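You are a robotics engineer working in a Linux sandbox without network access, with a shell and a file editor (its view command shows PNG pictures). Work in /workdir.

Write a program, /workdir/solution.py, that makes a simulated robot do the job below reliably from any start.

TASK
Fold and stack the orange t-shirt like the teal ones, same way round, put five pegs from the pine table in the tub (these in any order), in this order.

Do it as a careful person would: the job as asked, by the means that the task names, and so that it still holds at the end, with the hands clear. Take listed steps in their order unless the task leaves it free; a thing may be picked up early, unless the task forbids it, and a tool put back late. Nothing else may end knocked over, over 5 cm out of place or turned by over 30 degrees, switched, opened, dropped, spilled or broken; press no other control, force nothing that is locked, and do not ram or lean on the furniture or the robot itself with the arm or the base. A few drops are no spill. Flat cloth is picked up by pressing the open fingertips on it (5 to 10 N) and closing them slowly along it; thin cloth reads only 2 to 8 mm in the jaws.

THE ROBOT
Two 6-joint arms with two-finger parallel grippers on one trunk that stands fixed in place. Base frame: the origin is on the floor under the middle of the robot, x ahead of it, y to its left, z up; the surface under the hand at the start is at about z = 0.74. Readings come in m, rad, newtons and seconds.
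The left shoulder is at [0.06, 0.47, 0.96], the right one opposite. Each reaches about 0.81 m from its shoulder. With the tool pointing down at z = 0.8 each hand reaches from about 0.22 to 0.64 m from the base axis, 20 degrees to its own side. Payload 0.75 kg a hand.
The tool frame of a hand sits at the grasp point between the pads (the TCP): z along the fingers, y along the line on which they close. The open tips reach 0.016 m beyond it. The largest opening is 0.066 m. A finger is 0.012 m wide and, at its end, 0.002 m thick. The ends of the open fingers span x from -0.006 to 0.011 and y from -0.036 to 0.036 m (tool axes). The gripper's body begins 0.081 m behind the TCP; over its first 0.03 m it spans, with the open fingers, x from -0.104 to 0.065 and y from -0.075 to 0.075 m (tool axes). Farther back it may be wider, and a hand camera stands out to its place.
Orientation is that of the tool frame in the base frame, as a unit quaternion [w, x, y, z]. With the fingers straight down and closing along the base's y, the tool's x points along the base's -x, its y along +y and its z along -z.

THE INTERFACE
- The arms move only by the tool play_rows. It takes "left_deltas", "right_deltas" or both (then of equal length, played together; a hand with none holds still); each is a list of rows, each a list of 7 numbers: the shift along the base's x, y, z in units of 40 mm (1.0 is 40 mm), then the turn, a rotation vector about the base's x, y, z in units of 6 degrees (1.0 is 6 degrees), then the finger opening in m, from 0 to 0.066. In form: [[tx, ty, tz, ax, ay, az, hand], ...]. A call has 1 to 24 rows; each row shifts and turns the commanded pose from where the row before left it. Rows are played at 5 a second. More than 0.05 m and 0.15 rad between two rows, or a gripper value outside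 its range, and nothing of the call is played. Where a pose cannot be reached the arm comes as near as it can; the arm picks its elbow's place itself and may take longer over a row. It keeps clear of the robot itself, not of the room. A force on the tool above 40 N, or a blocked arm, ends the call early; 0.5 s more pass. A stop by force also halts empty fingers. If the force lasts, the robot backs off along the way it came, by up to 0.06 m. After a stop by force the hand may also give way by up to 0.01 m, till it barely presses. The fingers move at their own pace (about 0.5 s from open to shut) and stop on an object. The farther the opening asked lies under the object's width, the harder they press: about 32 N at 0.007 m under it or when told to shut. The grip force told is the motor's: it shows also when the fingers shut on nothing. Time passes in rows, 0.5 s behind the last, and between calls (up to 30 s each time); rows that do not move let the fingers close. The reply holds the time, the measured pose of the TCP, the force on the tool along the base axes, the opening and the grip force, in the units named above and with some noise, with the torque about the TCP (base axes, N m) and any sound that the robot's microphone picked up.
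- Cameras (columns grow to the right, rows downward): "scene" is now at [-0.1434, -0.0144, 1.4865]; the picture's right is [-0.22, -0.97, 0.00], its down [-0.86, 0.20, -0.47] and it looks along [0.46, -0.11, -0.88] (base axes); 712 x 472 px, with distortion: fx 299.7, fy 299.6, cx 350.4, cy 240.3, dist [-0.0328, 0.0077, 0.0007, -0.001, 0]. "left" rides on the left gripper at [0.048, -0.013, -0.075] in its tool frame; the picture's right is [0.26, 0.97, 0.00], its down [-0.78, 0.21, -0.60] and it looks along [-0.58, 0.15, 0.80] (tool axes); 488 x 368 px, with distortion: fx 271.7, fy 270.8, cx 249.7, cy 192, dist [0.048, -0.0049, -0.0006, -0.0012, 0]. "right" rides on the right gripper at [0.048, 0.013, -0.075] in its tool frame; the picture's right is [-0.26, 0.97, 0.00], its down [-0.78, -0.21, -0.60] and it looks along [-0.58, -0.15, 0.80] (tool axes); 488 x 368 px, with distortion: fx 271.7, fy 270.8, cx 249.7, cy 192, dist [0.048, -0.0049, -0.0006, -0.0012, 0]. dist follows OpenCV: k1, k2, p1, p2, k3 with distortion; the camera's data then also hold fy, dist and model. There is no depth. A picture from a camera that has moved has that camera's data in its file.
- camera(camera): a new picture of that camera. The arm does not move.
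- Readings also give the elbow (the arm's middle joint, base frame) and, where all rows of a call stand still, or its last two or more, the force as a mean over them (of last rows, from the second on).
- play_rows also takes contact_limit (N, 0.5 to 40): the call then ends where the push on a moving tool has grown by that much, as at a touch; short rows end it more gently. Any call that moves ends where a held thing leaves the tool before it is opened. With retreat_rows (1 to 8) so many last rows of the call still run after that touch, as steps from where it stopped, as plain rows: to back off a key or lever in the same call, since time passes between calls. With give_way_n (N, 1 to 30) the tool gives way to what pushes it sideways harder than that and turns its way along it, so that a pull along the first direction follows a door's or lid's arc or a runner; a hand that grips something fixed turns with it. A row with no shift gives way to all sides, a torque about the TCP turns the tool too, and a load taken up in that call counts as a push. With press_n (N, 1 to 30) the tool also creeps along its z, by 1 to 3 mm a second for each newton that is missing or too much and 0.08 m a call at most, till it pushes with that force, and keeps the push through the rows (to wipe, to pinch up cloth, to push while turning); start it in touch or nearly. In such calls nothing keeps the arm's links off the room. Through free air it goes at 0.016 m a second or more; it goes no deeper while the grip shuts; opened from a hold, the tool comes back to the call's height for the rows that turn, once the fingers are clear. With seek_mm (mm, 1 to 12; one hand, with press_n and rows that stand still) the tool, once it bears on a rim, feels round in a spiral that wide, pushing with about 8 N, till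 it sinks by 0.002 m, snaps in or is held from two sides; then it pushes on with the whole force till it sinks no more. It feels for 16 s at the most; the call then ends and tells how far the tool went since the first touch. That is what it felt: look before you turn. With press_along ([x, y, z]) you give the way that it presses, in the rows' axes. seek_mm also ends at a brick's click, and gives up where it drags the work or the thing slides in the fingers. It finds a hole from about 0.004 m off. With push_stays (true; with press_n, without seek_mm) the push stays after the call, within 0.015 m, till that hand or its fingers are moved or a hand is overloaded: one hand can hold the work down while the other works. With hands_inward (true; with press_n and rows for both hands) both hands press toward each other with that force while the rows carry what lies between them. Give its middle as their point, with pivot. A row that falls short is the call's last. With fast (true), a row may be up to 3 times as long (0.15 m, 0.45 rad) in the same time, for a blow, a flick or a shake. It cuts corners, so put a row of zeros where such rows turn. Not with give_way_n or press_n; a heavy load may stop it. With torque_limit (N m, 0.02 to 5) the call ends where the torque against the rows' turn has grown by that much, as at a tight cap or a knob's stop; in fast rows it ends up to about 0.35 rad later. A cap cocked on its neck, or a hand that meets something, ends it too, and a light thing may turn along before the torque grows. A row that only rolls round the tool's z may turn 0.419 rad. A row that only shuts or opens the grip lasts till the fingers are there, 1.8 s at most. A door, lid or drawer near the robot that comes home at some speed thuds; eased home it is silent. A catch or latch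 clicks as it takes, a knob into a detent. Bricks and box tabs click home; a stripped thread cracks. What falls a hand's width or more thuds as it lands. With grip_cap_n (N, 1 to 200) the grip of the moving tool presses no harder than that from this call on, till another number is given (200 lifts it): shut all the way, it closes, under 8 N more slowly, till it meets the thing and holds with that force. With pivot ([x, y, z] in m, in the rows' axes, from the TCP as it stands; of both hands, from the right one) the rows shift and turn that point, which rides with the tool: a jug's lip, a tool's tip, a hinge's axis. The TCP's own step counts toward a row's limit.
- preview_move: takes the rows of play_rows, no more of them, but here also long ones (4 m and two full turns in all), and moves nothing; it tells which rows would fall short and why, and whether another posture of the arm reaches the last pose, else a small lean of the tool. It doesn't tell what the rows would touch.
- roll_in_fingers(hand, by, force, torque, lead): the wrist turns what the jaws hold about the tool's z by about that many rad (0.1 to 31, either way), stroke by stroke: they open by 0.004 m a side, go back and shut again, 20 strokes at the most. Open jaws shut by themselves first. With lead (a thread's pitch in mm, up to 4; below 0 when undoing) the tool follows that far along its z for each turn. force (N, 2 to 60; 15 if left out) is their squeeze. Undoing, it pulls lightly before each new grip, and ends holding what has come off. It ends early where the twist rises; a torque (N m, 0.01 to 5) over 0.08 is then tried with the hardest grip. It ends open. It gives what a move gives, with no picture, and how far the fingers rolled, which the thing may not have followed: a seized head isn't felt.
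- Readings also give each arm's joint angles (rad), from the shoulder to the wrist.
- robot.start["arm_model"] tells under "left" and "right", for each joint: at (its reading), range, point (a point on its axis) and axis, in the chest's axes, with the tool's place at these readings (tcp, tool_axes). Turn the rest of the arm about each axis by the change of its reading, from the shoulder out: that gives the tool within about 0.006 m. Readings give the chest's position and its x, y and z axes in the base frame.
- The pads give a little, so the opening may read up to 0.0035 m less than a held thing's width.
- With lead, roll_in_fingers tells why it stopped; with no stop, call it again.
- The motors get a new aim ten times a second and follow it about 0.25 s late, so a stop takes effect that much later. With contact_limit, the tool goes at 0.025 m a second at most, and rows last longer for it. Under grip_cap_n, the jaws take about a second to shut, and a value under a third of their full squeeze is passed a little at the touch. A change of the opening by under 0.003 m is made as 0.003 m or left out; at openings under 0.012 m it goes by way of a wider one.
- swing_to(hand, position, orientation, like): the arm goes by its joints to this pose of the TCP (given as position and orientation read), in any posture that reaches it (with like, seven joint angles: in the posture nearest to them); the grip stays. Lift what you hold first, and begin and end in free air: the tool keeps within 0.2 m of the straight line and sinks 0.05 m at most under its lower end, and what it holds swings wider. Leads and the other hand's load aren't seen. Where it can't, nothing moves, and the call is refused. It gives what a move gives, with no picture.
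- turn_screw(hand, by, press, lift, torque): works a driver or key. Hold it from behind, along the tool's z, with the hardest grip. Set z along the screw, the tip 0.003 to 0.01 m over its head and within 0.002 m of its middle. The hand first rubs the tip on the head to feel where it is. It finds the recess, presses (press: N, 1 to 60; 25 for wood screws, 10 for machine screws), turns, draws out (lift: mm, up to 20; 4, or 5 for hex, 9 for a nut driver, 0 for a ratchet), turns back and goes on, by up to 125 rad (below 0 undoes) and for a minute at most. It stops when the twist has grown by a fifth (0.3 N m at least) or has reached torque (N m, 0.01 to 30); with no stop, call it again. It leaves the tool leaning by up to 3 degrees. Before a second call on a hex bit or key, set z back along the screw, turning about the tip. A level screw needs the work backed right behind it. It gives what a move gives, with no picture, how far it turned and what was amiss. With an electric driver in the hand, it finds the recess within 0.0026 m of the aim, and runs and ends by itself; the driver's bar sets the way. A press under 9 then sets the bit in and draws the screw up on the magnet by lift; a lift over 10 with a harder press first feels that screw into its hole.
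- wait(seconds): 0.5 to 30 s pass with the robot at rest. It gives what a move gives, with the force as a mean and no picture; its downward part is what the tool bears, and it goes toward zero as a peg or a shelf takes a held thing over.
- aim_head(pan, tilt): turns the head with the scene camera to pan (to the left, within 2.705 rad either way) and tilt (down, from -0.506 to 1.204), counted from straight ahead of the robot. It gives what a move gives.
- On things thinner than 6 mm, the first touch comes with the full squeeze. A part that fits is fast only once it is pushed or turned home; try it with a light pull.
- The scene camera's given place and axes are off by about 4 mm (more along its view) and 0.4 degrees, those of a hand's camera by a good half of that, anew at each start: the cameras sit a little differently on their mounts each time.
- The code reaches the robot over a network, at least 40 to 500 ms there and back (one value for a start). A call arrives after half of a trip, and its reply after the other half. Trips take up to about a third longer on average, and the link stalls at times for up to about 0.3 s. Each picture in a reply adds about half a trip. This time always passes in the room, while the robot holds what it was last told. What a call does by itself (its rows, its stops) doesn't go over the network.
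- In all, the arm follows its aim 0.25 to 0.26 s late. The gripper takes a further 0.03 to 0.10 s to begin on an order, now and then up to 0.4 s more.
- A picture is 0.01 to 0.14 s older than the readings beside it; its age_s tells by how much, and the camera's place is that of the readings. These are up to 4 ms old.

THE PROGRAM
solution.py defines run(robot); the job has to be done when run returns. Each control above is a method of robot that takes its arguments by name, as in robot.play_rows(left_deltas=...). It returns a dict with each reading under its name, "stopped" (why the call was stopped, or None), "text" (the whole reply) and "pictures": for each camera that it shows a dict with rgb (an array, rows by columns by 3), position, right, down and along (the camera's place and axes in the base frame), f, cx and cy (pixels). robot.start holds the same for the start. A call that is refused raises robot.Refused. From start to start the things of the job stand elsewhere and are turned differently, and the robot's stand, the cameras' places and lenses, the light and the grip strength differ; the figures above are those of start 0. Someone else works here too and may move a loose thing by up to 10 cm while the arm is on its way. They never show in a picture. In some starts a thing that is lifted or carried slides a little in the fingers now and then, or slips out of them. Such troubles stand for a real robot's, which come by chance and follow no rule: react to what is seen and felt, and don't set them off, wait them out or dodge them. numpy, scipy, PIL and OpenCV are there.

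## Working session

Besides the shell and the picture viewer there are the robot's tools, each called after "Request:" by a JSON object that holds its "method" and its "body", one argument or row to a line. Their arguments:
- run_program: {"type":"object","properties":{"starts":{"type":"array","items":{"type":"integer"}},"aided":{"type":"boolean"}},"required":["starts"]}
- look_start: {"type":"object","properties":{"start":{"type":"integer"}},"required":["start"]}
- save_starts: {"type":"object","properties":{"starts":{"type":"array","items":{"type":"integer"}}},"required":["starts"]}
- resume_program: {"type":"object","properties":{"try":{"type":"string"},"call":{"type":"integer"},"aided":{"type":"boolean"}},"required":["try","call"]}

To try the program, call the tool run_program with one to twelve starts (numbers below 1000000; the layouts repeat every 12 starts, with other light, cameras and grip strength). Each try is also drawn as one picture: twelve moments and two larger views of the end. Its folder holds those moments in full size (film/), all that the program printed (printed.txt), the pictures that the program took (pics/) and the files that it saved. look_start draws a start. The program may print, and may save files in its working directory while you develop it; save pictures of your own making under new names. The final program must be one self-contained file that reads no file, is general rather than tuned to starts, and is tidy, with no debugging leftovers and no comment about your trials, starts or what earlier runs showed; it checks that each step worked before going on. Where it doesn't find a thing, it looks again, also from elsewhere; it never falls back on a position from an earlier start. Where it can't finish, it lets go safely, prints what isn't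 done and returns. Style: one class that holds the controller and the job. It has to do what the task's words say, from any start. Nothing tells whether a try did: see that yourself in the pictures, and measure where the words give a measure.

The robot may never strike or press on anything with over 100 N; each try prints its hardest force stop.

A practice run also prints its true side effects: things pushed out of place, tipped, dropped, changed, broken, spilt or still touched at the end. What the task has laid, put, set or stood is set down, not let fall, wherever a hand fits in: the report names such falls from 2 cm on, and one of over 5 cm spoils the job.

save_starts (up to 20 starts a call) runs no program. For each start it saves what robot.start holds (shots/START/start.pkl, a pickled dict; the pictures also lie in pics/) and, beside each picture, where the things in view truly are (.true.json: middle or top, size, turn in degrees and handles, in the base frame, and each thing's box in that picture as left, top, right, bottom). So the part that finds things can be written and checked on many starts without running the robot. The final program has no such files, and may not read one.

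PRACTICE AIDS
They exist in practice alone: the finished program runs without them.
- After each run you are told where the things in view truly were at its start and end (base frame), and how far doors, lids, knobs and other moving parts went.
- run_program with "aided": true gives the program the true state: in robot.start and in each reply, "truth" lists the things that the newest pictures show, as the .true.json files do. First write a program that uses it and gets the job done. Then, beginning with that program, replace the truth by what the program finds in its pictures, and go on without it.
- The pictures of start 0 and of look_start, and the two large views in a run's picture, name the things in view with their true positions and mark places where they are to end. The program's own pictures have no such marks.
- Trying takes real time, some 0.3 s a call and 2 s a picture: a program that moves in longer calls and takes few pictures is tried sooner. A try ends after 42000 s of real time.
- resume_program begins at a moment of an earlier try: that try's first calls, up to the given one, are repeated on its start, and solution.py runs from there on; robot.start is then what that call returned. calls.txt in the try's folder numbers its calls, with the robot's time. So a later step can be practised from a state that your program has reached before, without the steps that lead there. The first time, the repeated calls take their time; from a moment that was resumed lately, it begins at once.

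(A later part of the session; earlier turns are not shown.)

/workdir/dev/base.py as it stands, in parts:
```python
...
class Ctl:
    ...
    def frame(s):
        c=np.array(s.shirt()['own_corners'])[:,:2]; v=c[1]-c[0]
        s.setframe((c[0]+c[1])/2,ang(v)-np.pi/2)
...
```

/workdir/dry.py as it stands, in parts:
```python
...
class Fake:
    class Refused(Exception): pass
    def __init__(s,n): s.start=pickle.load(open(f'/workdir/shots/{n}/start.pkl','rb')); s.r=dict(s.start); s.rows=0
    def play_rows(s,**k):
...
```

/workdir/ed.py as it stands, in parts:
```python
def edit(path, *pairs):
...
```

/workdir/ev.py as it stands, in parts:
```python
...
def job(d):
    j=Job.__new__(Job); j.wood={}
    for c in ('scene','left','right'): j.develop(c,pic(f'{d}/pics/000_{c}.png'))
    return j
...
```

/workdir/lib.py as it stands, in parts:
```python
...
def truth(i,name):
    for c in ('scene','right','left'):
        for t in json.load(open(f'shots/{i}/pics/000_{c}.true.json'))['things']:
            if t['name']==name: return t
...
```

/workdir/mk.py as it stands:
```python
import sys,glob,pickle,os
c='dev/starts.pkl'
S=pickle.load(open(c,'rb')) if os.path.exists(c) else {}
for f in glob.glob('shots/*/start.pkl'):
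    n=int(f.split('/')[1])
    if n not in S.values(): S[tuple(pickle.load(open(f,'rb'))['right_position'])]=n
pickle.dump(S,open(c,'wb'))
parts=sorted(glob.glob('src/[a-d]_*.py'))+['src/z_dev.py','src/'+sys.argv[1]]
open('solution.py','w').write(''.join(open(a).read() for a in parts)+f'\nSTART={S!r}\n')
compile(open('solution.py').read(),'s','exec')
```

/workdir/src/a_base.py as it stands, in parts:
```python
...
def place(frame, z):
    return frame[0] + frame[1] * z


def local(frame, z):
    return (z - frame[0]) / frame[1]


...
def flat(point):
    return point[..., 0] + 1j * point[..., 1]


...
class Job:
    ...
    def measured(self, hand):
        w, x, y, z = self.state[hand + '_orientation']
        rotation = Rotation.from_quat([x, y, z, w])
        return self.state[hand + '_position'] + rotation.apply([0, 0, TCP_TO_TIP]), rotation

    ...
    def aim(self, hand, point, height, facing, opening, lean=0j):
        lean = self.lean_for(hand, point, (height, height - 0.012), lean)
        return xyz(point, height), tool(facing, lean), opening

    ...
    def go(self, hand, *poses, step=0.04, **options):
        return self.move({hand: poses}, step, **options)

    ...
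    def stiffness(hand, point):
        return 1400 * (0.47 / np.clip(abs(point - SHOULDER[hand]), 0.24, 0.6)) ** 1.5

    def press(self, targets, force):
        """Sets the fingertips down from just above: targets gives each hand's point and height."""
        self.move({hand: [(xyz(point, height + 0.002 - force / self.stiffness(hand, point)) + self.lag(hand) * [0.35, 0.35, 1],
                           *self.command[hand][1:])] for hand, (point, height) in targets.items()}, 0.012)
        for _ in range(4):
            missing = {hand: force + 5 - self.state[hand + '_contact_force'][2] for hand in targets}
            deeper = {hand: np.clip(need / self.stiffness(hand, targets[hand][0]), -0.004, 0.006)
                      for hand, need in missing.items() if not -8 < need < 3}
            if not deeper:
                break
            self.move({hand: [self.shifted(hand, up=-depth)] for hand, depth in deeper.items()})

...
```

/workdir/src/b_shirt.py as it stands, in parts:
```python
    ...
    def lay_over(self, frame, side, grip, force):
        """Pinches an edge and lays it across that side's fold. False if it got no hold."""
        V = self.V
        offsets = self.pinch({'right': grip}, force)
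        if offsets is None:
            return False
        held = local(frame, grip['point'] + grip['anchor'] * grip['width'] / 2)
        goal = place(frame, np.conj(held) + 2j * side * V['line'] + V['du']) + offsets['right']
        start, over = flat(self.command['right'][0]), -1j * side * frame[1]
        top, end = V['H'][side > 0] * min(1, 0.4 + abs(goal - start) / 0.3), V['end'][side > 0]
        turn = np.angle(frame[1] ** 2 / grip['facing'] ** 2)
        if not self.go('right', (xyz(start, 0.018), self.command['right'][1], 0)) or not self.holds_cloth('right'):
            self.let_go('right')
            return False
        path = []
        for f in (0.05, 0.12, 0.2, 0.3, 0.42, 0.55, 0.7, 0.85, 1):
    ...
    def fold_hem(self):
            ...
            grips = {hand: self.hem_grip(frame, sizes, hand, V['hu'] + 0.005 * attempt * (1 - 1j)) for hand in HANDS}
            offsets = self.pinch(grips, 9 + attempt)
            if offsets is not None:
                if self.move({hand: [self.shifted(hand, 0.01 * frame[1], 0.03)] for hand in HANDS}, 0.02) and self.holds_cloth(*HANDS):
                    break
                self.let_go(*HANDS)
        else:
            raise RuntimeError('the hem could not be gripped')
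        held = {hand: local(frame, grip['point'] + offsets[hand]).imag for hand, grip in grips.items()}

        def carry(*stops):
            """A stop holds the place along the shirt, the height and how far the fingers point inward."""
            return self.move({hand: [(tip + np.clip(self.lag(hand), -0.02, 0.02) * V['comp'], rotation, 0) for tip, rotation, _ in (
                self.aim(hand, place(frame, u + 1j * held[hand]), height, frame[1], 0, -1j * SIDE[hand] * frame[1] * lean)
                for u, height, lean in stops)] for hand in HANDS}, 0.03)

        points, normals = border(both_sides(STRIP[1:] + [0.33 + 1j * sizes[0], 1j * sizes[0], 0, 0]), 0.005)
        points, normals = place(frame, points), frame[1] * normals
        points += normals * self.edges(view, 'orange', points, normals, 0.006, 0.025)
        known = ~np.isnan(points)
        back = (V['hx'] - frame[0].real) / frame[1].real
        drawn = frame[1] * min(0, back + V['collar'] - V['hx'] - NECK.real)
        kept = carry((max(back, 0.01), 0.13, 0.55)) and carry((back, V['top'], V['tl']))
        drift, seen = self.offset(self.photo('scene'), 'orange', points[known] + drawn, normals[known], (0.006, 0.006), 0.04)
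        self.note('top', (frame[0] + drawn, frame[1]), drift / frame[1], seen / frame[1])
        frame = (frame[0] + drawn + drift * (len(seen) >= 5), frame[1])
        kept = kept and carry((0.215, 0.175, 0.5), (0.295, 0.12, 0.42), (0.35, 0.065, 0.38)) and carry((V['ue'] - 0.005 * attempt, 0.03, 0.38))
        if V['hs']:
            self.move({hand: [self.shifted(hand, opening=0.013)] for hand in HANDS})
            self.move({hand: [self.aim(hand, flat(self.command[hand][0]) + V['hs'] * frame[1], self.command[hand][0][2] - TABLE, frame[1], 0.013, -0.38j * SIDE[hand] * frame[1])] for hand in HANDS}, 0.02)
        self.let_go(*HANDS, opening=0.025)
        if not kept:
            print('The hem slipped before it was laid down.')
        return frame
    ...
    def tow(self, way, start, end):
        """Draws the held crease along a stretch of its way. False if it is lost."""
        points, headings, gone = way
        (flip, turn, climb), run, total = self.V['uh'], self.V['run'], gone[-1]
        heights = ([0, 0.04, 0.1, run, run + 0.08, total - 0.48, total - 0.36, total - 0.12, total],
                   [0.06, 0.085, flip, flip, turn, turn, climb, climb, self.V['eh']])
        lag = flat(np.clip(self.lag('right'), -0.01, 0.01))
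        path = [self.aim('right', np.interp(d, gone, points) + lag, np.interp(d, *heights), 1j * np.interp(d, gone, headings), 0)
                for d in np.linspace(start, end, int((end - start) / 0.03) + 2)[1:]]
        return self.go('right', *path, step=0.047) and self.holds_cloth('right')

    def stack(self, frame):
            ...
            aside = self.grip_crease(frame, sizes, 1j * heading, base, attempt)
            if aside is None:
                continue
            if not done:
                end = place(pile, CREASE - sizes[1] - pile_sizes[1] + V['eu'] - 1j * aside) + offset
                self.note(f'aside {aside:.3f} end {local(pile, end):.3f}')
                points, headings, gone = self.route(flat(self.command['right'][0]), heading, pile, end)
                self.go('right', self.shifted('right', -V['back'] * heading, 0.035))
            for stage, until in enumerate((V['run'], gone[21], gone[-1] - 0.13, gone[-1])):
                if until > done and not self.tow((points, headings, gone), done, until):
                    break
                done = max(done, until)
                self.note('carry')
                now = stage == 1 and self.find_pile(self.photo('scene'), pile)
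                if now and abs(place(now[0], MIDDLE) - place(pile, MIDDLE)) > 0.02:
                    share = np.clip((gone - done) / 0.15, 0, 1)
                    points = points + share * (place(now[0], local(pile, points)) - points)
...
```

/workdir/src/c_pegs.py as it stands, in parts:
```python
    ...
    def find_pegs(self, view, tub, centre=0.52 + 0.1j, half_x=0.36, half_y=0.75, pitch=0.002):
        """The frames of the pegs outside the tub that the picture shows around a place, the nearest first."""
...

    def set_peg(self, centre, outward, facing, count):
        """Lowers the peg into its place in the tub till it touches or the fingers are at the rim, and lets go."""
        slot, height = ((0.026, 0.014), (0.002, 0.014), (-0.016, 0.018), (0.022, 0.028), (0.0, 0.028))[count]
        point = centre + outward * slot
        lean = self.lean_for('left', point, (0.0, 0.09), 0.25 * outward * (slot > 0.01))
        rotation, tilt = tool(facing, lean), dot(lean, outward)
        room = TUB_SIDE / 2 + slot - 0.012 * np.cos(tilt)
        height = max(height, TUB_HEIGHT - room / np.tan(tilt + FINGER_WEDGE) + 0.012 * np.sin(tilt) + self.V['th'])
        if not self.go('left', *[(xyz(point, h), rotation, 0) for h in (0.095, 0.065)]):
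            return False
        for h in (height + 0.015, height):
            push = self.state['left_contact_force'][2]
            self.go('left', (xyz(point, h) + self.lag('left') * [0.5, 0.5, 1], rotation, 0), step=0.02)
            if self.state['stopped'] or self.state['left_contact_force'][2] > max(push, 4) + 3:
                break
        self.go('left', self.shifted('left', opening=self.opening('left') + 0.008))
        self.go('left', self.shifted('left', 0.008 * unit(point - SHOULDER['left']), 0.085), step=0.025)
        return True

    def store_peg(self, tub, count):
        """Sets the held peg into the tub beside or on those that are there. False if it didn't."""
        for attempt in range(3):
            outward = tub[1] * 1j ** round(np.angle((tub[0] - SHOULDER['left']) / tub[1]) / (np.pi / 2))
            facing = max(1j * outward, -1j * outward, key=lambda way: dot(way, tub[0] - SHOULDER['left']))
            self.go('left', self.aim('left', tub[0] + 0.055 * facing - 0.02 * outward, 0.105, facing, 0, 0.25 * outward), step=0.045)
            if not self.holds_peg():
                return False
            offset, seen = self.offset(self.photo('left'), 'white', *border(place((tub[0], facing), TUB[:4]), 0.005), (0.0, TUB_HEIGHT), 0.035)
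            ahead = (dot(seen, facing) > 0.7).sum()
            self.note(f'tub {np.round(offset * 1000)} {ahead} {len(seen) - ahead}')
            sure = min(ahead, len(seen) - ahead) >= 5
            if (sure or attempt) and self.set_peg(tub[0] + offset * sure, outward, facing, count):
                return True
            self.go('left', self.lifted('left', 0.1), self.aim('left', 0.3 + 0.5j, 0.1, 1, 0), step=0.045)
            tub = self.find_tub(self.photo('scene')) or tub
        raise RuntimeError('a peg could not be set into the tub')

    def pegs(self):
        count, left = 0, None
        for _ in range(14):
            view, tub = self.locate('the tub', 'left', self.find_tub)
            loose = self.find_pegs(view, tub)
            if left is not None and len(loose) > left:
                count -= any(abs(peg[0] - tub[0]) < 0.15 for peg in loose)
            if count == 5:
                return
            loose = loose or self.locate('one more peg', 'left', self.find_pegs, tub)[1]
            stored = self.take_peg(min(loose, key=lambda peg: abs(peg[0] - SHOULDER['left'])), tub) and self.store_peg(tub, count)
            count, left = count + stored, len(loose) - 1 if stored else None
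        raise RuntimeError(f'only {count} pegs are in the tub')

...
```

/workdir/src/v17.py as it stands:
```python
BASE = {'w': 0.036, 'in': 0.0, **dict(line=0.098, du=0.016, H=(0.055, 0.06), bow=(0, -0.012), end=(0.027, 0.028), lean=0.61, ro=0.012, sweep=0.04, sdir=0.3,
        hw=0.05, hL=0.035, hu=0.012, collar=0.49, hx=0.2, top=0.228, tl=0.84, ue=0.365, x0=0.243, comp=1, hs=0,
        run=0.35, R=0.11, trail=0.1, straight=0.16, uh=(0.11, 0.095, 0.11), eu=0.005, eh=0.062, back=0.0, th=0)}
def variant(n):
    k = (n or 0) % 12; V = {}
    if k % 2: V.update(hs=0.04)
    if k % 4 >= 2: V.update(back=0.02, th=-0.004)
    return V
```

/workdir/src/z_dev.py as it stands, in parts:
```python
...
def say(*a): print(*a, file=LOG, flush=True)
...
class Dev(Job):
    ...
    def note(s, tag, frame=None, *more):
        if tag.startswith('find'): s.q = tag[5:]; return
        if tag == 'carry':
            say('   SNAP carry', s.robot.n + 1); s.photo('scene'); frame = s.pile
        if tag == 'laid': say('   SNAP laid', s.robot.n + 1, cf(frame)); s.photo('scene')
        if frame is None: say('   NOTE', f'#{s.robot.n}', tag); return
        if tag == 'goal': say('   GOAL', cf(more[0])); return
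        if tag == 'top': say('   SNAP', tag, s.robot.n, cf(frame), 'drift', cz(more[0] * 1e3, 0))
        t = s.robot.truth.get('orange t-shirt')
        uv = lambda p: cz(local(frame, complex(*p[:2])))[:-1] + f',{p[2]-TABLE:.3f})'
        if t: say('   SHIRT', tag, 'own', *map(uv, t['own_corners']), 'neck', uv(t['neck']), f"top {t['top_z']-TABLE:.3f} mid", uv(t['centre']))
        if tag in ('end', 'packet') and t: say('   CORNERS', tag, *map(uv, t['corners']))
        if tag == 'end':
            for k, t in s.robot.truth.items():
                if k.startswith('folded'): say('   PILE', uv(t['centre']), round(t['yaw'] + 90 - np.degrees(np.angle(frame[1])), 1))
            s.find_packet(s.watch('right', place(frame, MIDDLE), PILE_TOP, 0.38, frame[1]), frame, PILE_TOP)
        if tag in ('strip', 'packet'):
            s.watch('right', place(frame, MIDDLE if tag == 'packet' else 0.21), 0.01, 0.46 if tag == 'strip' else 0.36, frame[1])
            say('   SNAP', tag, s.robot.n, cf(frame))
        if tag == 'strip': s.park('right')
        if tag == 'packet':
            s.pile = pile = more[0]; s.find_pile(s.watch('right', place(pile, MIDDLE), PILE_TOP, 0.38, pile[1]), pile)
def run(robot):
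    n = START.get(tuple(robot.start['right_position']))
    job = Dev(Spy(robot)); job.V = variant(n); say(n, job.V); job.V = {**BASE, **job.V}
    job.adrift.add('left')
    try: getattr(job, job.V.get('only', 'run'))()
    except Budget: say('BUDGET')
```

```bash
cd /workdir; mkdir -p dev/v17; cp src/[a-z]_*.py src/v17.py dev/v17/; cat > /tmp/e.py <<'EOF'
import sys; sys.path.insert(0,'/workdir')
from ed import edit
edit('src/a_base.py',
"""            deeper = {hand: np.clip(need / self.stiffness(hand, targets[hand][0]), -0.004, 0.006)
                      for hand, need in missing.items() if not -8 < need < 3}
""","""            deeper = {hand: min(need / self.stiffness(hand, targets[hand][0]), 0.006)
                      for hand, need in missing.items() if need > 3}
""")
edit('src/b_shirt.py',
"2j * side * V['line'] +","2j * side * V['line'][side > 0] +",
"""        held = {hand: local(frame, grip['point'] + offsets[hand]).imag for hand, grip in grips.items()}
""","""        held = {hand: 1j * local(frame, grip['point']).imag + offsets[hand] / frame[1] for hand, grip in grips.items()}
""",
"place(frame, u + 1j * held[hand])","place(frame, u + held[hand])",
"frame = (frame[0] + drawn + drift * (len(seen) >= 5), frame[1])","frame = (frame[0] + drawn + drift * (len(seen) >= 5) + 1j * V['hv'] * frame[1], frame[1])",
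("        (flip, turn, climb), run, total =","        return self.go('right', *path, step=0.047) and self.holds_cloth"),
"""        (flip, turn, climb), run, total, peak, low = self.V['uh'], self.V['run'], gone[-1], self.V['peak'], self.V['eh']
        rise = peak - low
        marks = np.r_[0, 0.04, 0.1, run, run + 0.08, total - np.r_[0.48, 0.36, 0.25, 0.13, 0.6 * rise, 0.34 * rise, 0.18 * rise, 0]]
        heights = [0.06, 0.085, flip, flip, turn, turn, climb, climb, peak, peak, low + 0.7 * rise, low + 0.41 * rise, low]
        lag = flat(np.clip(self.lag('right'), -0.01, 0.01))
        stops = np.linspace(start, end, int((end - start) / (0.03 if end < total else 0.012)) + 2)[1:]
        path = [self.aim('right', np.interp(d, gone, points) + lag, np.interp(d, marks, heights), 1j * np.interp(d, gone, headings), 0)
                for d in stops]
""",
"""            for stage, until in enumerate((V['run'], gone[21], gone[-1] - 0.13, gone[-1])):""",
"""            for stage, until in enumerate((V['run'], gone[21], gone[-1] - 0.13, gone[-1] - 0.06, gone[-1])):""")
edit('src/c_pegs.py',
"def set_peg(self, centre, outward, facing, count):","def set_peg(self, centre, outward, facing, count, spare):",
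"((0.026, 0.014), (0.002, 0.014), (-0.016, 0.018), (0.022, 0.028), (0.0, 0.028))","((0.028, 0.014), (0.006, 0.014), (-0.012, 0.02), (0.022, 0.028), (0.0, 0.028))",
"+ self.V['th'])","+ spare)",
"def store_peg(self, tub, count):","def store_peg(self, tub, count, spare):",
"outward, facing, count):\n                return True","outward, facing, count, spare):\n                return True",
"        count, left = 0, None\n","        count, left, home = 0, None, None\n",
"            loose = self.find_pegs(view, tub)\n","            loose, home = self.find_pegs(view, tub), home or tub[0]\n            spare = self.V['th'] + np.clip(abs(tub[0] - home) - 0.003, 0, 0.012)\n",
"self.store_peg(tub, count)\n","self.store_peg(tub, count, spare)\n")
edit('src/z_dev.py',
"        if tag == 'end':\n            for k, t","        if tag == 'carry':\n            for k, t in s.robot.truth.items():\n                if k.startswith('folded') and k.endswith('2'): say('   TEAL', uv(t['centre']), 'hand', uv(s.measured('right')[0]))\n        if tag == 'end':\n            for k, t",
"    job.adrift.add('left')\n","")
EOF
python3 /tmp/e.py
cat > src/v18.py <<'EOF'
BASE = {'w': 0.036, 'in': 0.0, **dict(line=(0.095, 0.101), du=0.016, H=(0.055, 0.06), bow=(0, -0.012), end=(0.027, 0.028), lean=0.61, ro=0.012, sweep=0.04, sdir=0.3,
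        hw=0.05, hL=0.035, hu=0.012, collar=0.49, hx=0.2, top=0.228, tl=0.84, ue=0.355, x0=0.243, comp=1, hs=0, hv=-0.004,
        run=0.35, R=0.11, trail=0.135, straight=0.16, uh=(0.11, 0.095, 0.11), eu=0.005, eh=0.065, back=0.0, th=0.004, peak=0.15)}
def variant(n):
    k = (n or 0) % 12; V = dict(peak=(0.13, 0.15, 0.17)[k % 3])
    if k % 4 < 2: V.update(hs=0.04)
    return V
EOF
python3 mk.py v18.py && python3 dry.py 0,3 | tail -20; grep -h "PEEK.* \(left\|right\) orange" runs/017_start1[2-9]/log.txt | head -0; cat t5.py; python3 t5.py 016 017
```

```text
   reach left [ 0.434 -0.164  0.778] 0.589 fold_hem shirt
   reach left [ 0.434 -0.164  0.778] 0.589 let_go fold_hem
0 rows 1254
Not done: putting five pegs in the tub; only 0 pegs are in the tub.
3 rows 1289
from ev import *
P=lambda l:[np.array(eval(x)) for x in re.findall(r'\([-\d.]+,[-\d.]+,[-\d.]+\)',l)]
R=[]
for d in sorted(sum((glob.glob(f'runs/{p}_*') for p in sys.argv[1:]),[]),key=lambda s:(s[:8],int(s.split('start')[1]))):
    L=open(d+'/log.txt').read().split('\n'); g=lambda k:[l for l in L if k in l]
    if not g('SHIRT packet'): continue
    k=L.index(g('SNAP top')[-1]); f0=fr(re.search(F,g('SNAP strip')[-1]).groups()); ft=fr(re.search(F,L[k]).groups()); fp=fr(re.search(F,g('SNAP packet')[0]).groups())
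    off=[complex(*eval([l for l in L[:k] if 'PEEK' in l and h+' orange' in l][-1].split()[-1]))/f0[1] for h in ('left','right')]
    tip=lambda l:np.array(eval(re.search(r'tip=(\S+)',l)[1]))
    tp=[tip([l for l in L[:k] if f' {h} tip' in l][-1]) for h in 'lr']
    gp=[tip([l for l in L[:k] if f' {h} tip' in l and l.startswith('pinch')][-1]) for h in 'lr']
    ep=[tip([l for l in L[k:] if f' {h} tip' in l][1]) for h in 'lr']
    a,b,c=P(g('SHIRT strip')[-1]),P(g('SHIRT top')[-1]),P(g('SHIRT packet')[0])
    lo=lambda p,f=f0:local(f,complex(*p[:2]))
    neck=local(ft,place(fp,complex(*c[4][:2])))
    row=[b[4][1]-a[4][1], a[1][0]-a[0][0],(off[0]-off[1]).real/1e3,(lo(gp[0])-lo(gp[1])).real,(lo(tp[0])-lo(tp[1])).real,tp[0][2]-tp[1][2],b[1][0]-b[0][0],b[1][2]-b[0][2],(b[0][1]+b[1][1]-a[0][1]-a[1][1])/2,a[4][1],neck.imag-b[4][1],neck.real-b[4][0],(lo(ep[0],ft)+lo(ep[1],ft)-lo(gp[0])-lo(gp[1])).imag/2-neck.imag,(c[0][1]+c[1][1]-a[0][1]-a[1][1])/2-c[4][1]]
    R.append(row); print(d[5:8],d.split('start')[1].rjust(2),mm(row))
print('cols: drift | strip du(l-r) | off du | grip du | top du, dz read | top du,dz true | top mid v | neck v strip | neck later v,u | hands-neck | hem-neck'); R=np.array(R); print('mean  ',mm(R.mean(0))); print('sd    ',mm(R.std(0))); print(np.round(np.corrcoef(R.T)[0],2))
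016  0  -31    7  -10  -10   -2   -9   13   -4   -4   -3    2    5    1    8
016  1  -24   20   -1   -5   -2    4   23   -6    1   15   -2    3   14   23
016  2   -2   12   14   13    0   -4   -9  -19   -1   -3    3   -1   -1    8
016  3  -23   12   -2   -7    2   -1   20  -15   -7    4   -0   -1    1   10
016  4  -31   -8  -13  -14    1    3    8   -3   -6    5    6    4   -4    4
016  5  -25  -18  -16  -14   -6    2  -16    5  -11   -1    7    0   -5   -8
016  6  -17   13  -10  -10    2    2   24    5  -10    4    3    8   -7    2
016  7  -21    2   -3   -5   -3    1   -3    7   -3    1    1    3   -6    4
016  8  -10    3   -7  -14   -0    2   15    1   -7   11   -2    4  -11   -9
016  9   -9    8    1    3    1   -2   10  -10   -1    6    1    1   -6    1
016 10  -22   10    2    0    0   -1   10  -14   -2   -2    2    7    2   11
016 11    9   18   11    7   -3  -12    0   -8    4   -7   -1    4    8   23
017 12  -19   -4   -8   -9    2   -7   11   -4   -4    5   -1   -1   -3   -3
017 13  -31   26    4    2   -1   -9   32  -24   -2    6    9   12  -11    7
017 14   -6   30   13   14   -0  -10   20  -18   -1    8    1   -0   -6   15
017 15  -15   25   -5   -7   -2   -6   28  -10   -3    5    1    3    2    9
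017 16  -34    4   -9  -13    4   -8   28  -10   -6   19   -1   -1   -7   -9
017 17  -26    4  -16  -22    2    2   30   -2   -8   17   -5   18   -9  -10
017 18  -20   -2   -7   -8   -1   -6    0  -11   -3    9   -3   -1   -3   -3
017 19   -7    2   -3   -7   -1   -4    8   -7   -6  -13   -3   17   14   14
017 20  -13   -4   -8  -17    1    0   18    9   -8   22   -1    0  -16  -12
017 21  -24   14    2    3    1   -4   18   -6   -5   19   -1    0  -12  -11
017 22  -14    9   -2   -5    0   -3   15   -8    4    4   -1   -1    1   21
017 23    5   18    2   -2   -1   -7   14    2   -1   -6    2    1    6   22
cols: drift | strip du(l-r) | off du | grip du | top du, dz read | top du,dz true | top mid v | neck v strip | neck later v,u | hands-neck | hem-neck
mean    -17    8   -3   -5   -0   -3   13   -6   -4    5    1    4   -2    5
sd       11   11    8    9    2    5   12    8    4    9    3    5    7   11
[ 1.    0.3   0.6   0.5  -0.19 -0.29 -0.3   0.01  0.44 -0.44 -0.21 -0.12
  0.33  0.45]
```

Request:
{"method": "save_starts", "body": {
  "starts": [26,27,28,29,30,33,34,35,38,39,40,41,42,45,46,47,50,51,52,53]
}}

```text
shots/26: start.pkl, pics/000_scene.true.json, pics/000_right.true.json, pics/000_left.true.json
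shots/27: start.pkl, pics/000_scene.true.json, pics/000_right.true.json, pics/000_left.true.json
shots/28: start.pkl, pics/000_scene.true.json, pics/000_right.true.json, pics/000_left.true.json
shots/29: start.pkl, pics/000_scene.true.json, pics/000_right.true.json, pics/000_left.true.json
shots/30: start.pkl, pics/000_scene.true.json, pics/000_right.true.json, pics/000_left.true.json
shots/33: start.pkl, pics/000_scene.true.json, pics/000_right.true.json, pics/000_left.true.json
shots/34: start.pkl, pics/000_scene.true.json, pics/000_right.true.json, pics/000_left.true.json
shots/35: start.pkl, pics/000_scene.true.json, pics/000_right.true.json, pics/000_left.true.json
shots/38: start.pkl, pics/000_scene.true.json, pics/000_right.true.json, pics/000_left.true.json
shots/39: start.pkl, pics/000_scene.true.json, pics/000_right.true.json, pics/000_left.true.json
shots/40: start.pkl, pics/000_scene.true.json, pics/000_right.true.json, pics/000_left.true.json
shots/41: start.pkl, pics/000_scene.true.json, pics/000_right.true.json, pics/000_left.true.json
shots/42: start.pkl, pics/000_scene.true.json, pics/000_right.true.json, pics/000_left.true.json
shots/45: start.pkl, pics/000_scene.true.json, pics/000_right.true.json, pics/000_left.true.json
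shots/46: start.pkl, pics/000_scene.true.json, pics/000_right.true.json, pics/000_left.true.json
shots/47: start.pkl, pics/000_scene.true.json, pics/000_right.true.json, pics/000_left.true.json
shots/50: start.pkl, pics/000_scene.true.json, pics/000_right.true.json, pics/000_left.true.json
shots/51: start.pkl, pics/000_scene.true.json, pics/000_right.true.json, pics/000_left.true.json
shots/52: start.pkl, pics/000_scene.true.json, pics/000_right.true.json, pics/000_left.true.json
shots/53: start.pkl, pics/000_scene.true.json, pics/000_right.true.json, pics/000_left.true.json
```

```bash
cd /workdir; python3 mk.py v18.py && echo ok
```

```text
ok
```

Request:
{"method": "run_program", "body": {
  "starts": [24,25,26,27,28,29,30,31,32,33,34,35],
  "aided": true
}}

```text
start 24: the program ran to its end; ended at 392 s after 201 calls; force stops 1, the hardest at 40 N; side effects: none; picture: runs/019_start24/film.png
truly, at the start (base frame, m): orange t-shirt middle [0.441, -0.265, 0.742], its own corners (two of the hem, then the upper outer ends) [[0.228, -0.454, 0.742], [0.193, -0.123, 0.742], [0.529, -0.001, 0.743], [0.582, -0.504, 0.743]], the middle of its top edge [0.643, -0.243, 0.742], 100% lying open; peg middle [0.304, 0.161, 0.748], turned 112.0 degrees; peg tub top [0.739, 0.26, 0.744], turned 75.0 degrees; peg middle [0.327, -0.06, 0.748], turned -169.0 degrees; peg middle [0.59, 0.117, 0.748], turned -60.0 degrees; peg middle [0.236, 0.002, 0.748], turned 89.0 degrees; peg middle [0.469, 0.12, 0.748], turned -23.0 degrees
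truly, at the end (base frame, m): orange t-shirt middle [0.346, -0.608, 0.793], its own corners (two of the hem, then the upper outer ends) [[0.44, -0.519, 0.784], [0.444, -0.677, 0.789], [0.377, -0.562, 0.787], [0.383, -0.644, 0.79]], the middle of its top edge [0.46, -0.62, 0.783], 30% lying open; peg middle [0.775, 0.246, 0.752], turned 71.0 degrees; peg tub top [0.734, 0.261, 0.744], turned 75.0 degrees; peg middle [0.736, 0.263, 0.752], turned 65.0 degrees; peg middle [0.723, 0.275, 0.752], turned -113.0 degrees; peg middle [0.756, 0.261, 0.752], turned 78.0 degrees; peg middle [0.74, 0.264, 0.768], turned -105.0 degrees; folded teal t-shirt middle [0.356, -0.616, 0.771], turned -90.0 degrees; folded teal t-shirt middle [0.355, -0.613, 0.75], turned -93.0 degrees

start 25: the program ran to its end; ended at 302 s after 214 calls; force stops 0; side effects: none; picture: runs/019_start25/film.png
truly, at the start (base frame, m): orange t-shirt middle [0.441, -0.265, 0.742], its own corners (two of the hem, then the upper outer ends) [[0.228, -0.454, 0.742], [0.193, -0.123, 0.742], [0.529, -0.001, 0.743], [0.582, -0.504, 0.743]], the middle of its top edge [0.643, -0.243, 0.742], 100% lying open; peg middle [0.417, 0.182, 0.748], turned -141.0 degrees; peg tub top [0.699, 0.21, 0.744], turned -175.0 degrees; peg middle [0.51, 0.151, 0.748], turned 153.0 degrees; peg middle [0.346, -0.03, 0.748], turned -105.0 degrees; peg middle [0.472, 0.042, 0.748], turned -131.0 degrees; peg middle [0.368, 0.057, 0.748], turned -48.0 degrees
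truly, at the end (base frame, m): orange t-shirt middle [0.348, -0.646, 0.794], its own corners (two of the hem, then the upper outer ends) [[0.432, -0.543, 0.788], [0.437, -0.702, 0.787], [0.395, -0.594, 0.787], [0.397, -0.677, 0.799]], the middle of its top edge [0.454, -0.612, 0.783], 28% lying open; peg middle [0.737, 0.227, 0.752], turned 92.0 degrees; peg tub top [0.695, 0.218, 0.744], turned -175.0 degrees; peg middle [0.717, 0.225, 0.752], turned -79.0 degrees; peg middle [0.68, 0.213, 0.752], turned 97.0 degrees; peg middle [0.737, 0.22, 0.768], turned -83.0 degrees; peg middle [0.698, 0.211, 0.752], turned -76.0 degrees; folded teal t-shirt middle [0.36, -0.651, 0.771], turned -80.0 degrees; folded teal t-shirt middle [0.36, -0.642, 0.75], turned -83.0 degrees

start 26: the program ran to its end; ended at 328 s after 217 calls; force stops 0; side effects: none; picture: runs/019_start26/film.png
truly, at the start (base frame, m): orange t-shirt middle [0.473, -0.122, 0.742], its own corners (two of the hem, then the upper outer ends) [[0.259, -0.31, 0.742], [0.226, 0.021, 0.742], [0.562, 0.141, 0.743], [0.612, -0.361, 0.743]], the middle of its top edge [0.675, -0.102, 0.742], 100% lying open; peg middle [0.372, 0.347, 0.748], turned 4.0 degrees; peg tub top [0.597, 0.313, 0.744], turned -99.0 degrees; peg middle [0.732, 0.304, 0.748], turned -12.0 degrees; peg middle [0.358, 0.184, 0.748], turned -87.0 degrees; peg middle [0.265, 0.137, 0.748], turned -62.0 degrees; peg middle [0.496, 0.165, 0.748], turned -126.0 degrees; tub middle [0.597, 0.313, 0.762], turned -99.0 degrees
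truly, at the end (base frame, m): orange t-shirt middle [0.365, -0.499, 0.796], its own corners (two of the hem, then the upper outer ends) [[0.466, -0.403, 0.783], [0.451, -0.568, 0.79], [0.401, -0.45, 0.795], [0.395, -0.532, 0.793]], the middle of its top edge [0.47, -0.483, 0.783], 28% lying open; peg middle [0.616, 0.312, 0.752], turned -98.0 degrees; peg tub top [0.597, 0.314, 0.744], turned -99.0 degrees; peg middle [0.592, 0.322, 0.752], turned -99.0 degrees; peg middle [0.573, 0.325, 0.752], turned -103.0 degrees; peg middle [0.614, 0.311, 0.768], turned -107.0 degrees; peg middle [0.586, 0.314, 0.767], turned -99.0 degrees; folded teal t-shirt middle [0.373, -0.502, 0.771], turned -86.0 degrees; folded teal t-shirt middle [0.374, -0.497, 0.75], turned -89.0 degrees

start 27: the program ran to its end; ended at 443 s after 253 calls; force stops 0; side effects: none; picture: runs/019_start27/film.png
truly, at the start (base frame, m): orange t-shirt middle [0.506, -0.167, 0.742], its own corners (two of the hem, then the upper outer ends) [[0.296, -0.361, 0.742], [0.256, -0.03, 0.742], [0.59, 0.097, 0.743], [0.65, -0.404, 0.743]], the middle of its top edge [0.707, -0.143, 0.742], 100% lying open; peg middle [0.361, 0.118, 0.748], turned 0.0 degrees; peg tub top [0.693, 0.413, 0.744], turned 105.0 degrees; peg middle [0.285, 0.066, 0.748], turned -93.0 degrees; peg middle [0.308, 0.221, 0.748], turned 75.0 degrees; peg middle [0.645, 0.145, 0.748], turned -155.0 degrees; peg middle [0.531, 0.215, 0.748], turned -158.0 degrees; tub middle [0.693, 0.413, 0.762], turned 105.0 degrees
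truly, at the end (base frame, m): orange t-shirt middle [0.476, -0.553, 0.796], its own corners (two of the hem, then the upper outer ends) [[0.59, -0.532, 0.794], [0.537, -0.625, 0.789], [0.533, -0.551, 0.794], [0.483, -0.612, 0.807]], the middle of its top edge [0.573, -0.59, 0.784], 27% lying open; peg middle [0.734, 0.432, 0.752], turned 102.0 degrees; peg tub top [0.694, 0.413, 0.744], turned 105.0 degrees; peg middle [0.694, 0.428, 0.752], turned -75.0 degrees; peg middle [0.673, 0.419, 0.752], turned -72.0 degrees; peg middle [0.712, 0.427, 0.752], turned 104.0 degrees; peg middle [0.691, 0.42, 0.768], turned 107.0 degrees; folded teal t-shirt middle [0.492, -0.535, 0.771], turned -99.0 degrees; folded teal t-shirt middle [0.49, -0.536, 0.75], turned -102.0 degrees

start 28: the program ran to its end; ended at 327 s after 211 calls; force stops 0; side effects: none; picture: runs/019_start28/film.png
truly, at the start (base frame, m): orange t-shirt middle [0.441, -0.065, 0.742], its own corners (two of the hem, then the upper outer ends) [[0.228, -0.254, 0.742], [0.193, 0.077, 0.742], [0.529, 0.199, 0.743], [0.582, -0.304, 0.743]], the middle of its top edge [0.643, -0.043, 0.742], 100% lying open; peg middle [0.445, 0.352, 0.748], turned -130.0 degrees; peg tub top [0.696, 0.247, 0.744], turned -69.0 degrees; peg middle [0.225, 0.296, 0.748], turned -3.0 degrees; peg middle [0.305, 0.368, 0.748], turned 87.0 degrees; peg middle [0.444, 0.209, 0.748], turned 23.0 degrees; peg middle [0.63, 0.395, 0.748], turned 106.0 degrees; tub middle [0.696, 0.247, 0.762], turned -69.0 degrees; folded teal t-shirt middle [0.336, -0.394, 0.771], turned -93.0 degrees; folded teal t-shirt middle [0.334, -0.393, 0.75], turned -95.0 degrees
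truly, at the end (base frame, m): orange t-shirt middle [0.317, -0.388, 0.795], its own corners (two of the hem, then the upper outer ends) [[0.413, -0.336, 0.789], [0.412, -0.458, 0.788], [0.359, -0.357, 0.794], [0.358, -0.425, 0.791]], the middle of its top edge [0.43, -0.392, 0.783], 27% lying open; peg middle [0.715, 0.259, 0.752], turned -62.0 degrees; peg tub top [0.675, 0.254, 0.744], turned -65.0 degrees; peg middle [0.693, 0.258, 0.752], turned 115.0 degrees; peg middle [0.665, 0.26, 0.752], turned 118.0 degrees; peg middle [0.697, 0.265, 0.768], turned -69.0 degrees; peg middle [0.67, 0.256, 0.768], turned 114.0 degrees; folded teal t-shirt middle [0.336, -0.394, 0.771], turned -93.0 degrees; folded teal t-shirt middle [0.334, -0.393, 0.75], turned -95.0 degrees

start 29: the program ran to its end; ended at 308 s after 211 calls; force stops 0; side effects: none; picture: runs/019_start29/film.png
truly, at the start (base frame, m): orange t-shirt middle [0.43, -0.168, 0.742], its own corners (two of the hem, then the upper outer ends) [[0.209, -0.348, 0.742], [0.189, -0.016, 0.742], [0.529, 0.091, 0.743], [0.56, -0.412, 0.743]], the middle of its top edge [0.632, -0.155, 0.742], 100% lying open; peg middle [0.568, 0.142, 0.748], turned 24.0 degrees; peg tub top [0.572, 0.384, 0.744], turned 38.0 degrees; peg middle [0.341, 0.242, 0.748], turned -97.0 degrees; peg middle [0.289, 0.104, 0.748], turned -61.0 degrees; peg middle [0.696, 0.165, 0.748], turned 57.0 degrees; peg middle [0.255, 0.244, 0.748], turned 159.0 degrees; tub middle [0.572, 0.384, 0.762], turned 38.0 degrees
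truly, at the end (base frame, m): orange t-shirt middle [0.353, -0.53, 0.799], its own corners (two of the hem, then the upper outer ends) [[0.474, -0.491, 0.783], [0.408, -0.642, 0.755], [0.386, -0.516, 0.796], [0.377, -0.548, 0.793]], the middle of its top edge [0.457, -0.555, 0.787], 25% lying open; peg tub top [0.571, 0.384, 0.744], turned 38.0 degrees; peg middle [0.573, 0.375, 0.752], turned 39.0 degrees; peg middle [0.544, 0.404, 0.752], turned 44.0 degrees; peg middle [0.59, 0.366, 0.768], turned 51.0 degrees; peg middle [0.561, 0.398, 0.752], turned 45.0 degrees; folded teal t-shirt middle [0.368, -0.522, 0.771], turned -94.0 degrees; folded teal t-shirt middle [0.367, -0.523, 0.75], turned -96.0 degrees; tub middle [0.571, 0.384, 0.762], turned 38.0 degrees

start 30: the program ran to its end; ended at 311 s after 211 calls; force stops 0; side effects: none; picture: runs/019_start30/film.png
truly, at the start (base frame, m): orange t-shirt middle [0.47, -0.166, 0.742], its own corners (two of the hem, then the upper outer ends) [[0.266, -0.365, 0.742], [0.216, -0.036, 0.742], [0.545, 0.1, 0.742], [0.621, -0.399, 0.743]], the middle of its top edge [0.67, -0.136, 0.742], 100% lying open; peg middle [0.349, 0.16, 0.748], turned 10.0 degrees; peg tub top [0.754, 0.379, 0.744], turned -99.0 degrees; peg middle [0.421, 0.223, 0.748], turned 171.0 degrees; peg middle [0.351, 0.246, 0.748], turned -96.0 degrees; peg middle [0.622, 0.283, 0.748], turned 161.0 degrees; peg middle [0.461, 0.147, 0.748], turned -156.0 degrees
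truly, at the end (base frame, m): orange t-shirt middle [0.328, -0.495, 0.795], its own corners (two of the hem, then the upper outer ends) [[0.409, -0.401, 0.759], [0.405, -0.568, 0.787], [0.387, -0.506, 0.791], [0.376, -0.541, 0.807]], the middle of its top edge [0.439, -0.492, 0.783], 29% lying open; peg middle [0.787, 0.361, 0.752], turned 75.0 degrees; peg tub top [0.745, 0.379, 0.744], turned -101.0 degrees; peg middle [0.731, 0.375, 0.752], turned -99.0 degrees; peg middle [0.768, 0.37, 0.76], turned -94.0 degrees; peg middle [0.742, 0.366, 0.768], turned -96.0 degrees; folded teal t-shirt middle [0.332, -0.501, 0.771], turned -88.0 degrees; folded teal t-shirt middle [0.331, -0.499, 0.75], turned -91.0 degrees

start 31: the program ran to its end; ended at 351 s after 207 calls; force stops 0; side effects: none; picture: runs/019_start31/film.png
truly, at the start (base frame, m): orange t-shirt middle [0.456, -0.265, 0.742], its own corners (two of the hem, then the upper outer ends) [[0.253, -0.466, 0.742], [0.201, -0.137, 0.742], [0.53, 0.002, 0.743], [0.609, -0.497, 0.743]], the middle of its top edge [0.656, -0.234, 0.742], 100% lying open; peg middle [0.279, -0.047, 0.748], turned 59.0 degrees; peg tub top [0.727, 0.302, 0.744], turned -100.0 degrees; peg middle [0.403, 0.048, 0.748], turned -93.0 degrees; peg middle [0.268, 0.188, 0.748], turned -10.0 degrees; peg middle [0.536, 0.031, 0.748], turned -4.0 degrees; peg middle [0.574, 0.121, 0.748], turned 94.0 degrees; tub middle [0.727, 0.302, 0.762], turned -100.0 degrees
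truly, at the end (base frame, m): orange t-shirt middle [0.354, -0.651, 0.794], its own corners (two of the hem, then the upper outer ends) [[0.463, -0.604, 0.796], [0.42, -0.747, 0.79], [0.407, -0.629, 0.787], [0.381, -0.702, 0.8]], the middle of its top edge [0.46, -0.685, 0.783], 29% lying open; peg middle [0.744, 0.29, 0.752], turned -100.0 degrees; peg tub top [0.702, 0.305, 0.744], turned -104.0 degrees; peg middle [0.702, 0.311, 0.752], turned -114.0 degrees; peg middle [0.686, 0.314, 0.752], turned 67.0 degrees; peg middle [0.717, 0.293, 0.752], turned -113.0 degrees; peg middle [0.698, 0.297, 0.768], turned 65.0 degrees; folded teal t-shirt middle [0.367, -0.649, 0.771], turned -97.0 degrees; folded teal t-shirt middle [0.365, -0.651, 0.75], turned -99.0 degrees

start 32: the program ran to its end; ended at 400 s after 212 calls; force stops 1, the hardest at 40 N; side effects: none; picture: runs/019_start32/film.png
truly, at the start (base frame, m): orange t-shirt middle [0.441, -0.264, 0.742], its own corners (two of the hem, then the upper outer ends) [[0.228, -0.454, 0.742], [0.193, -0.123, 0.742], [0.529, -0.001, 0.743], [0.582, -0.503, 0.743]], the middle of its top edge [0.643, -0.243, 0.742], 100% lying open; peg middle [0.479, 0.058, 0.748], turned 35.0 degrees; peg tub top [0.687, 0.298, 0.744], turned 105.0 degrees; peg middle [0.379, 0.184, 0.748], turned -112.0 degrees; peg middle [0.361, 0.087, 0.748], turned -169.0 degrees; peg middle [0.577, 0.063, 0.748], turned 154.0 degrees; peg middle [0.347, 0.01, 0.748], turned 170.0 degrees
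truly, at the end (base frame, m): orange t-shirt middle [0.347, -0.628, 0.794], its own corners (two of the hem, then the upper outer ends) [[0.394, -0.512, 0.762], [0.462, -0.681, 0.789], [0.382, -0.581, 0.787], [0.405, -0.656, 0.797]], the middle of its top edge [0.458, -0.597, 0.783], 31% lying open; peg middle [0.702, 0.322, 0.752], turned -68.0 degrees; peg tub top [0.678, 0.3, 0.744], turned 108.0 degrees; peg middle [0.672, 0.301, 0.752], turned 94.0 degrees; peg middle [0.699, 0.308, 0.769], turned -69.0 degrees; peg middle [0.677, 0.294, 0.768], turned 106.0 degrees; folded teal t-shirt middle [0.36, -0.629, 0.771], turned -72.0 degrees; folded teal t-shirt middle [0.358, -0.623, 0.75], turned -74.0 degrees

start 33: the program ran to its end; ended at 316 s after 211 calls; force stops 0; side effects: none; picture: runs/019_start33/film.png
truly, at the start (base frame, m): orange t-shirt middle [0.441, -0.065, 0.742], its own corners (two of the hem, then the upper outer ends) [[0.228, -0.254, 0.742], [0.193, 0.077, 0.742], [0.529, 0.199, 0.743], [0.582, -0.304, 0.743]], the middle of its top edge [0.643, -0.043, 0.742], 100% lying open; peg middle [0.477, 0.252, 0.748], turned -14.0 degrees; peg tub top [0.485, 0.381, 0.744], turned 180.0 degrees; peg middle [0.682, 0.378, 0.748], turned 17.0 degrees; peg middle [0.317, 0.33, 0.748], turned 176.0 degrees; peg middle [0.281, 0.264, 0.748], turned -143.0 degrees; peg middle [0.63, 0.251, 0.748], turned 26.0 degrees; tub middle [0.485, 0.381, 0.762], turned 180.0 degrees
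truly, at the end (base frame, m): orange t-shirt middle [0.386, -0.456, 0.795], its own corners (two of the hem, then the upper outer ends) [[0.48, -0.382, 0.789], [0.476, -0.515, 0.788], [0.432, -0.422, 0.787], [0.435, -0.496, 0.804]], the middle of its top edge [0.495, -0.449, 0.783], 27% lying open; peg middle [0.528, 0.39, 0.752], turned 81.0 degrees; peg tub top [0.485, 0.381, 0.744], turned 180.0 degrees; peg middle [0.475, 0.387, 0.752], turned 92.0 degrees; peg middle [0.458, 0.389, 0.752], turned -85.0 degrees; peg middle [0.502, 0.387, 0.752], turned -87.0 degrees; peg middle [0.478, 0.388, 0.768], turned -84.0 degrees; folded teal t-shirt middle [0.408, -0.443, 0.771], turned -78.0 degrees; folded teal t-shirt middle [0.408, -0.434, 0.75], turned -81.0 degrees; tub middle [0.485, 0.381, 0.762], turned 180.0 degrees

start 34: the program ran to its end; ended at 306 s after 216 calls; force stops 0; side effects: none; picture: runs/019_start34/film.png
truly, at the start (base frame, m): orange t-shirt middle [0.488, -0.174, 0.742], its own corners (two of the hem, then the upper outer ends) [[0.275, -0.364, 0.742], [0.24, -0.033, 0.742], [0.576, 0.089, 0.743], [0.629, -0.413, 0.743]], the middle of its top edge [0.69, -0.153, 0.742], 100% lying open; peg middle [0.233, 0.299, 0.748], turned -171.0 degrees; peg tub top [0.745, 0.326, 0.744], turned 103.0 degrees; peg middle [0.57, 0.427, 0.748], turned 174.0 degrees; peg middle [0.42, 0.202, 0.748], turned -153.0 degrees; peg middle [0.536, 0.247, 0.748], turned -16.0 degrees; peg middle [0.606, 0.146, 0.748], turned -41.0 degrees; tub middle [0.745, 0.326, 0.762], turned 103.0 degrees
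truly, at the end (base frame, m): orange t-shirt middle [0.358, -0.567, 0.798], its own corners (two of the hem, then the upper outer ends) [[0.458, -0.508, 0.795], [0.435, -0.607, 0.79], [0.369, -0.582, 0.805], [0.397, -0.6, 0.811]], the middle of its top edge [0.461, -0.554, 0.784], 27% lying open; peg middle [0.789, 0.351, 0.752], turned 101.0 degrees; peg tub top [0.748, 0.334, 0.744], turned 106.0 degrees; peg middle [0.752, 0.337, 0.752], turned 104.0 degrees; peg middle [0.735, 0.339, 0.752], turned 99.0 degrees; peg middle [0.772, 0.352, 0.752], turned -82.0 degrees; peg middle [0.757, 0.338, 0.768], turned -60.0 degrees; folded teal t-shirt middle [0.375, -0.563, 0.771], turned -87.0 degrees; folded teal t-shirt middle [0.375, -0.559, 0.75], turned -89.0 degrees

start 35: the program ran to its end; ended at 326 s after 200 calls; force stops 0; side effects: none; picture: runs/019_start35/film.png
truly, at the start (base frame, m): orange t-shirt middle [0.491, -0.215, 0.742], its own corners (two of the hem, then the upper outer ends) [[0.278, -0.404, 0.742], [0.243, -0.073, 0.742], [0.579, 0.048, 0.743], [0.632, -0.454, 0.743]], the middle of its top edge [0.693, -0.193, 0.742], 100% lying open; peg middle [0.353, 0.138, 0.748], turned 177.0 degrees; peg tub top [0.721, 0.288, 0.744], turned -30.0 degrees; peg middle [0.286, 0.235, 0.748], turned -139.0 degrees; peg middle [0.578, 0.211, 0.748], turned -39.0 degrees; peg middle [0.542, 0.136, 0.748], turned 166.0 degrees; peg middle [0.299, 0.037, 0.748], turned 115.0 degrees; tub middle [0.721, 0.288, 0.762], turned -30.0 degrees
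truly, at the end (base frame, m): orange t-shirt middle [0.396, -0.58, 0.794], its own corners (two of the hem, then the upper outer ends) [[0.479, -0.475, 0.786], [0.496, -0.608, 0.792], [0.422, -0.524, 0.797], [0.439, -0.604, 0.792]], the middle of its top edge [0.508, -0.551, 0.783], 29% lying open; peg middle [0.727, 0.274, 0.752], turned -121.0 degrees; peg tub top [0.696, 0.304, 0.744], turned -33.0 degrees; peg middle [0.709, 0.276, 0.752], turned -114.0 degrees; peg middle [0.662, 0.313, 0.752], turned -111.0 degrees; peg middle [0.692, 0.29, 0.752], turned 55.0 degrees; peg middle [0.679, 0.312, 0.752], turned -121.0 degrees; folded teal t-shirt middle [0.409, -0.588, 0.771], turned -75.0 degrees; folded teal t-shirt middle [0.408, -0.579, 0.75], turned -78.0 degrees
```

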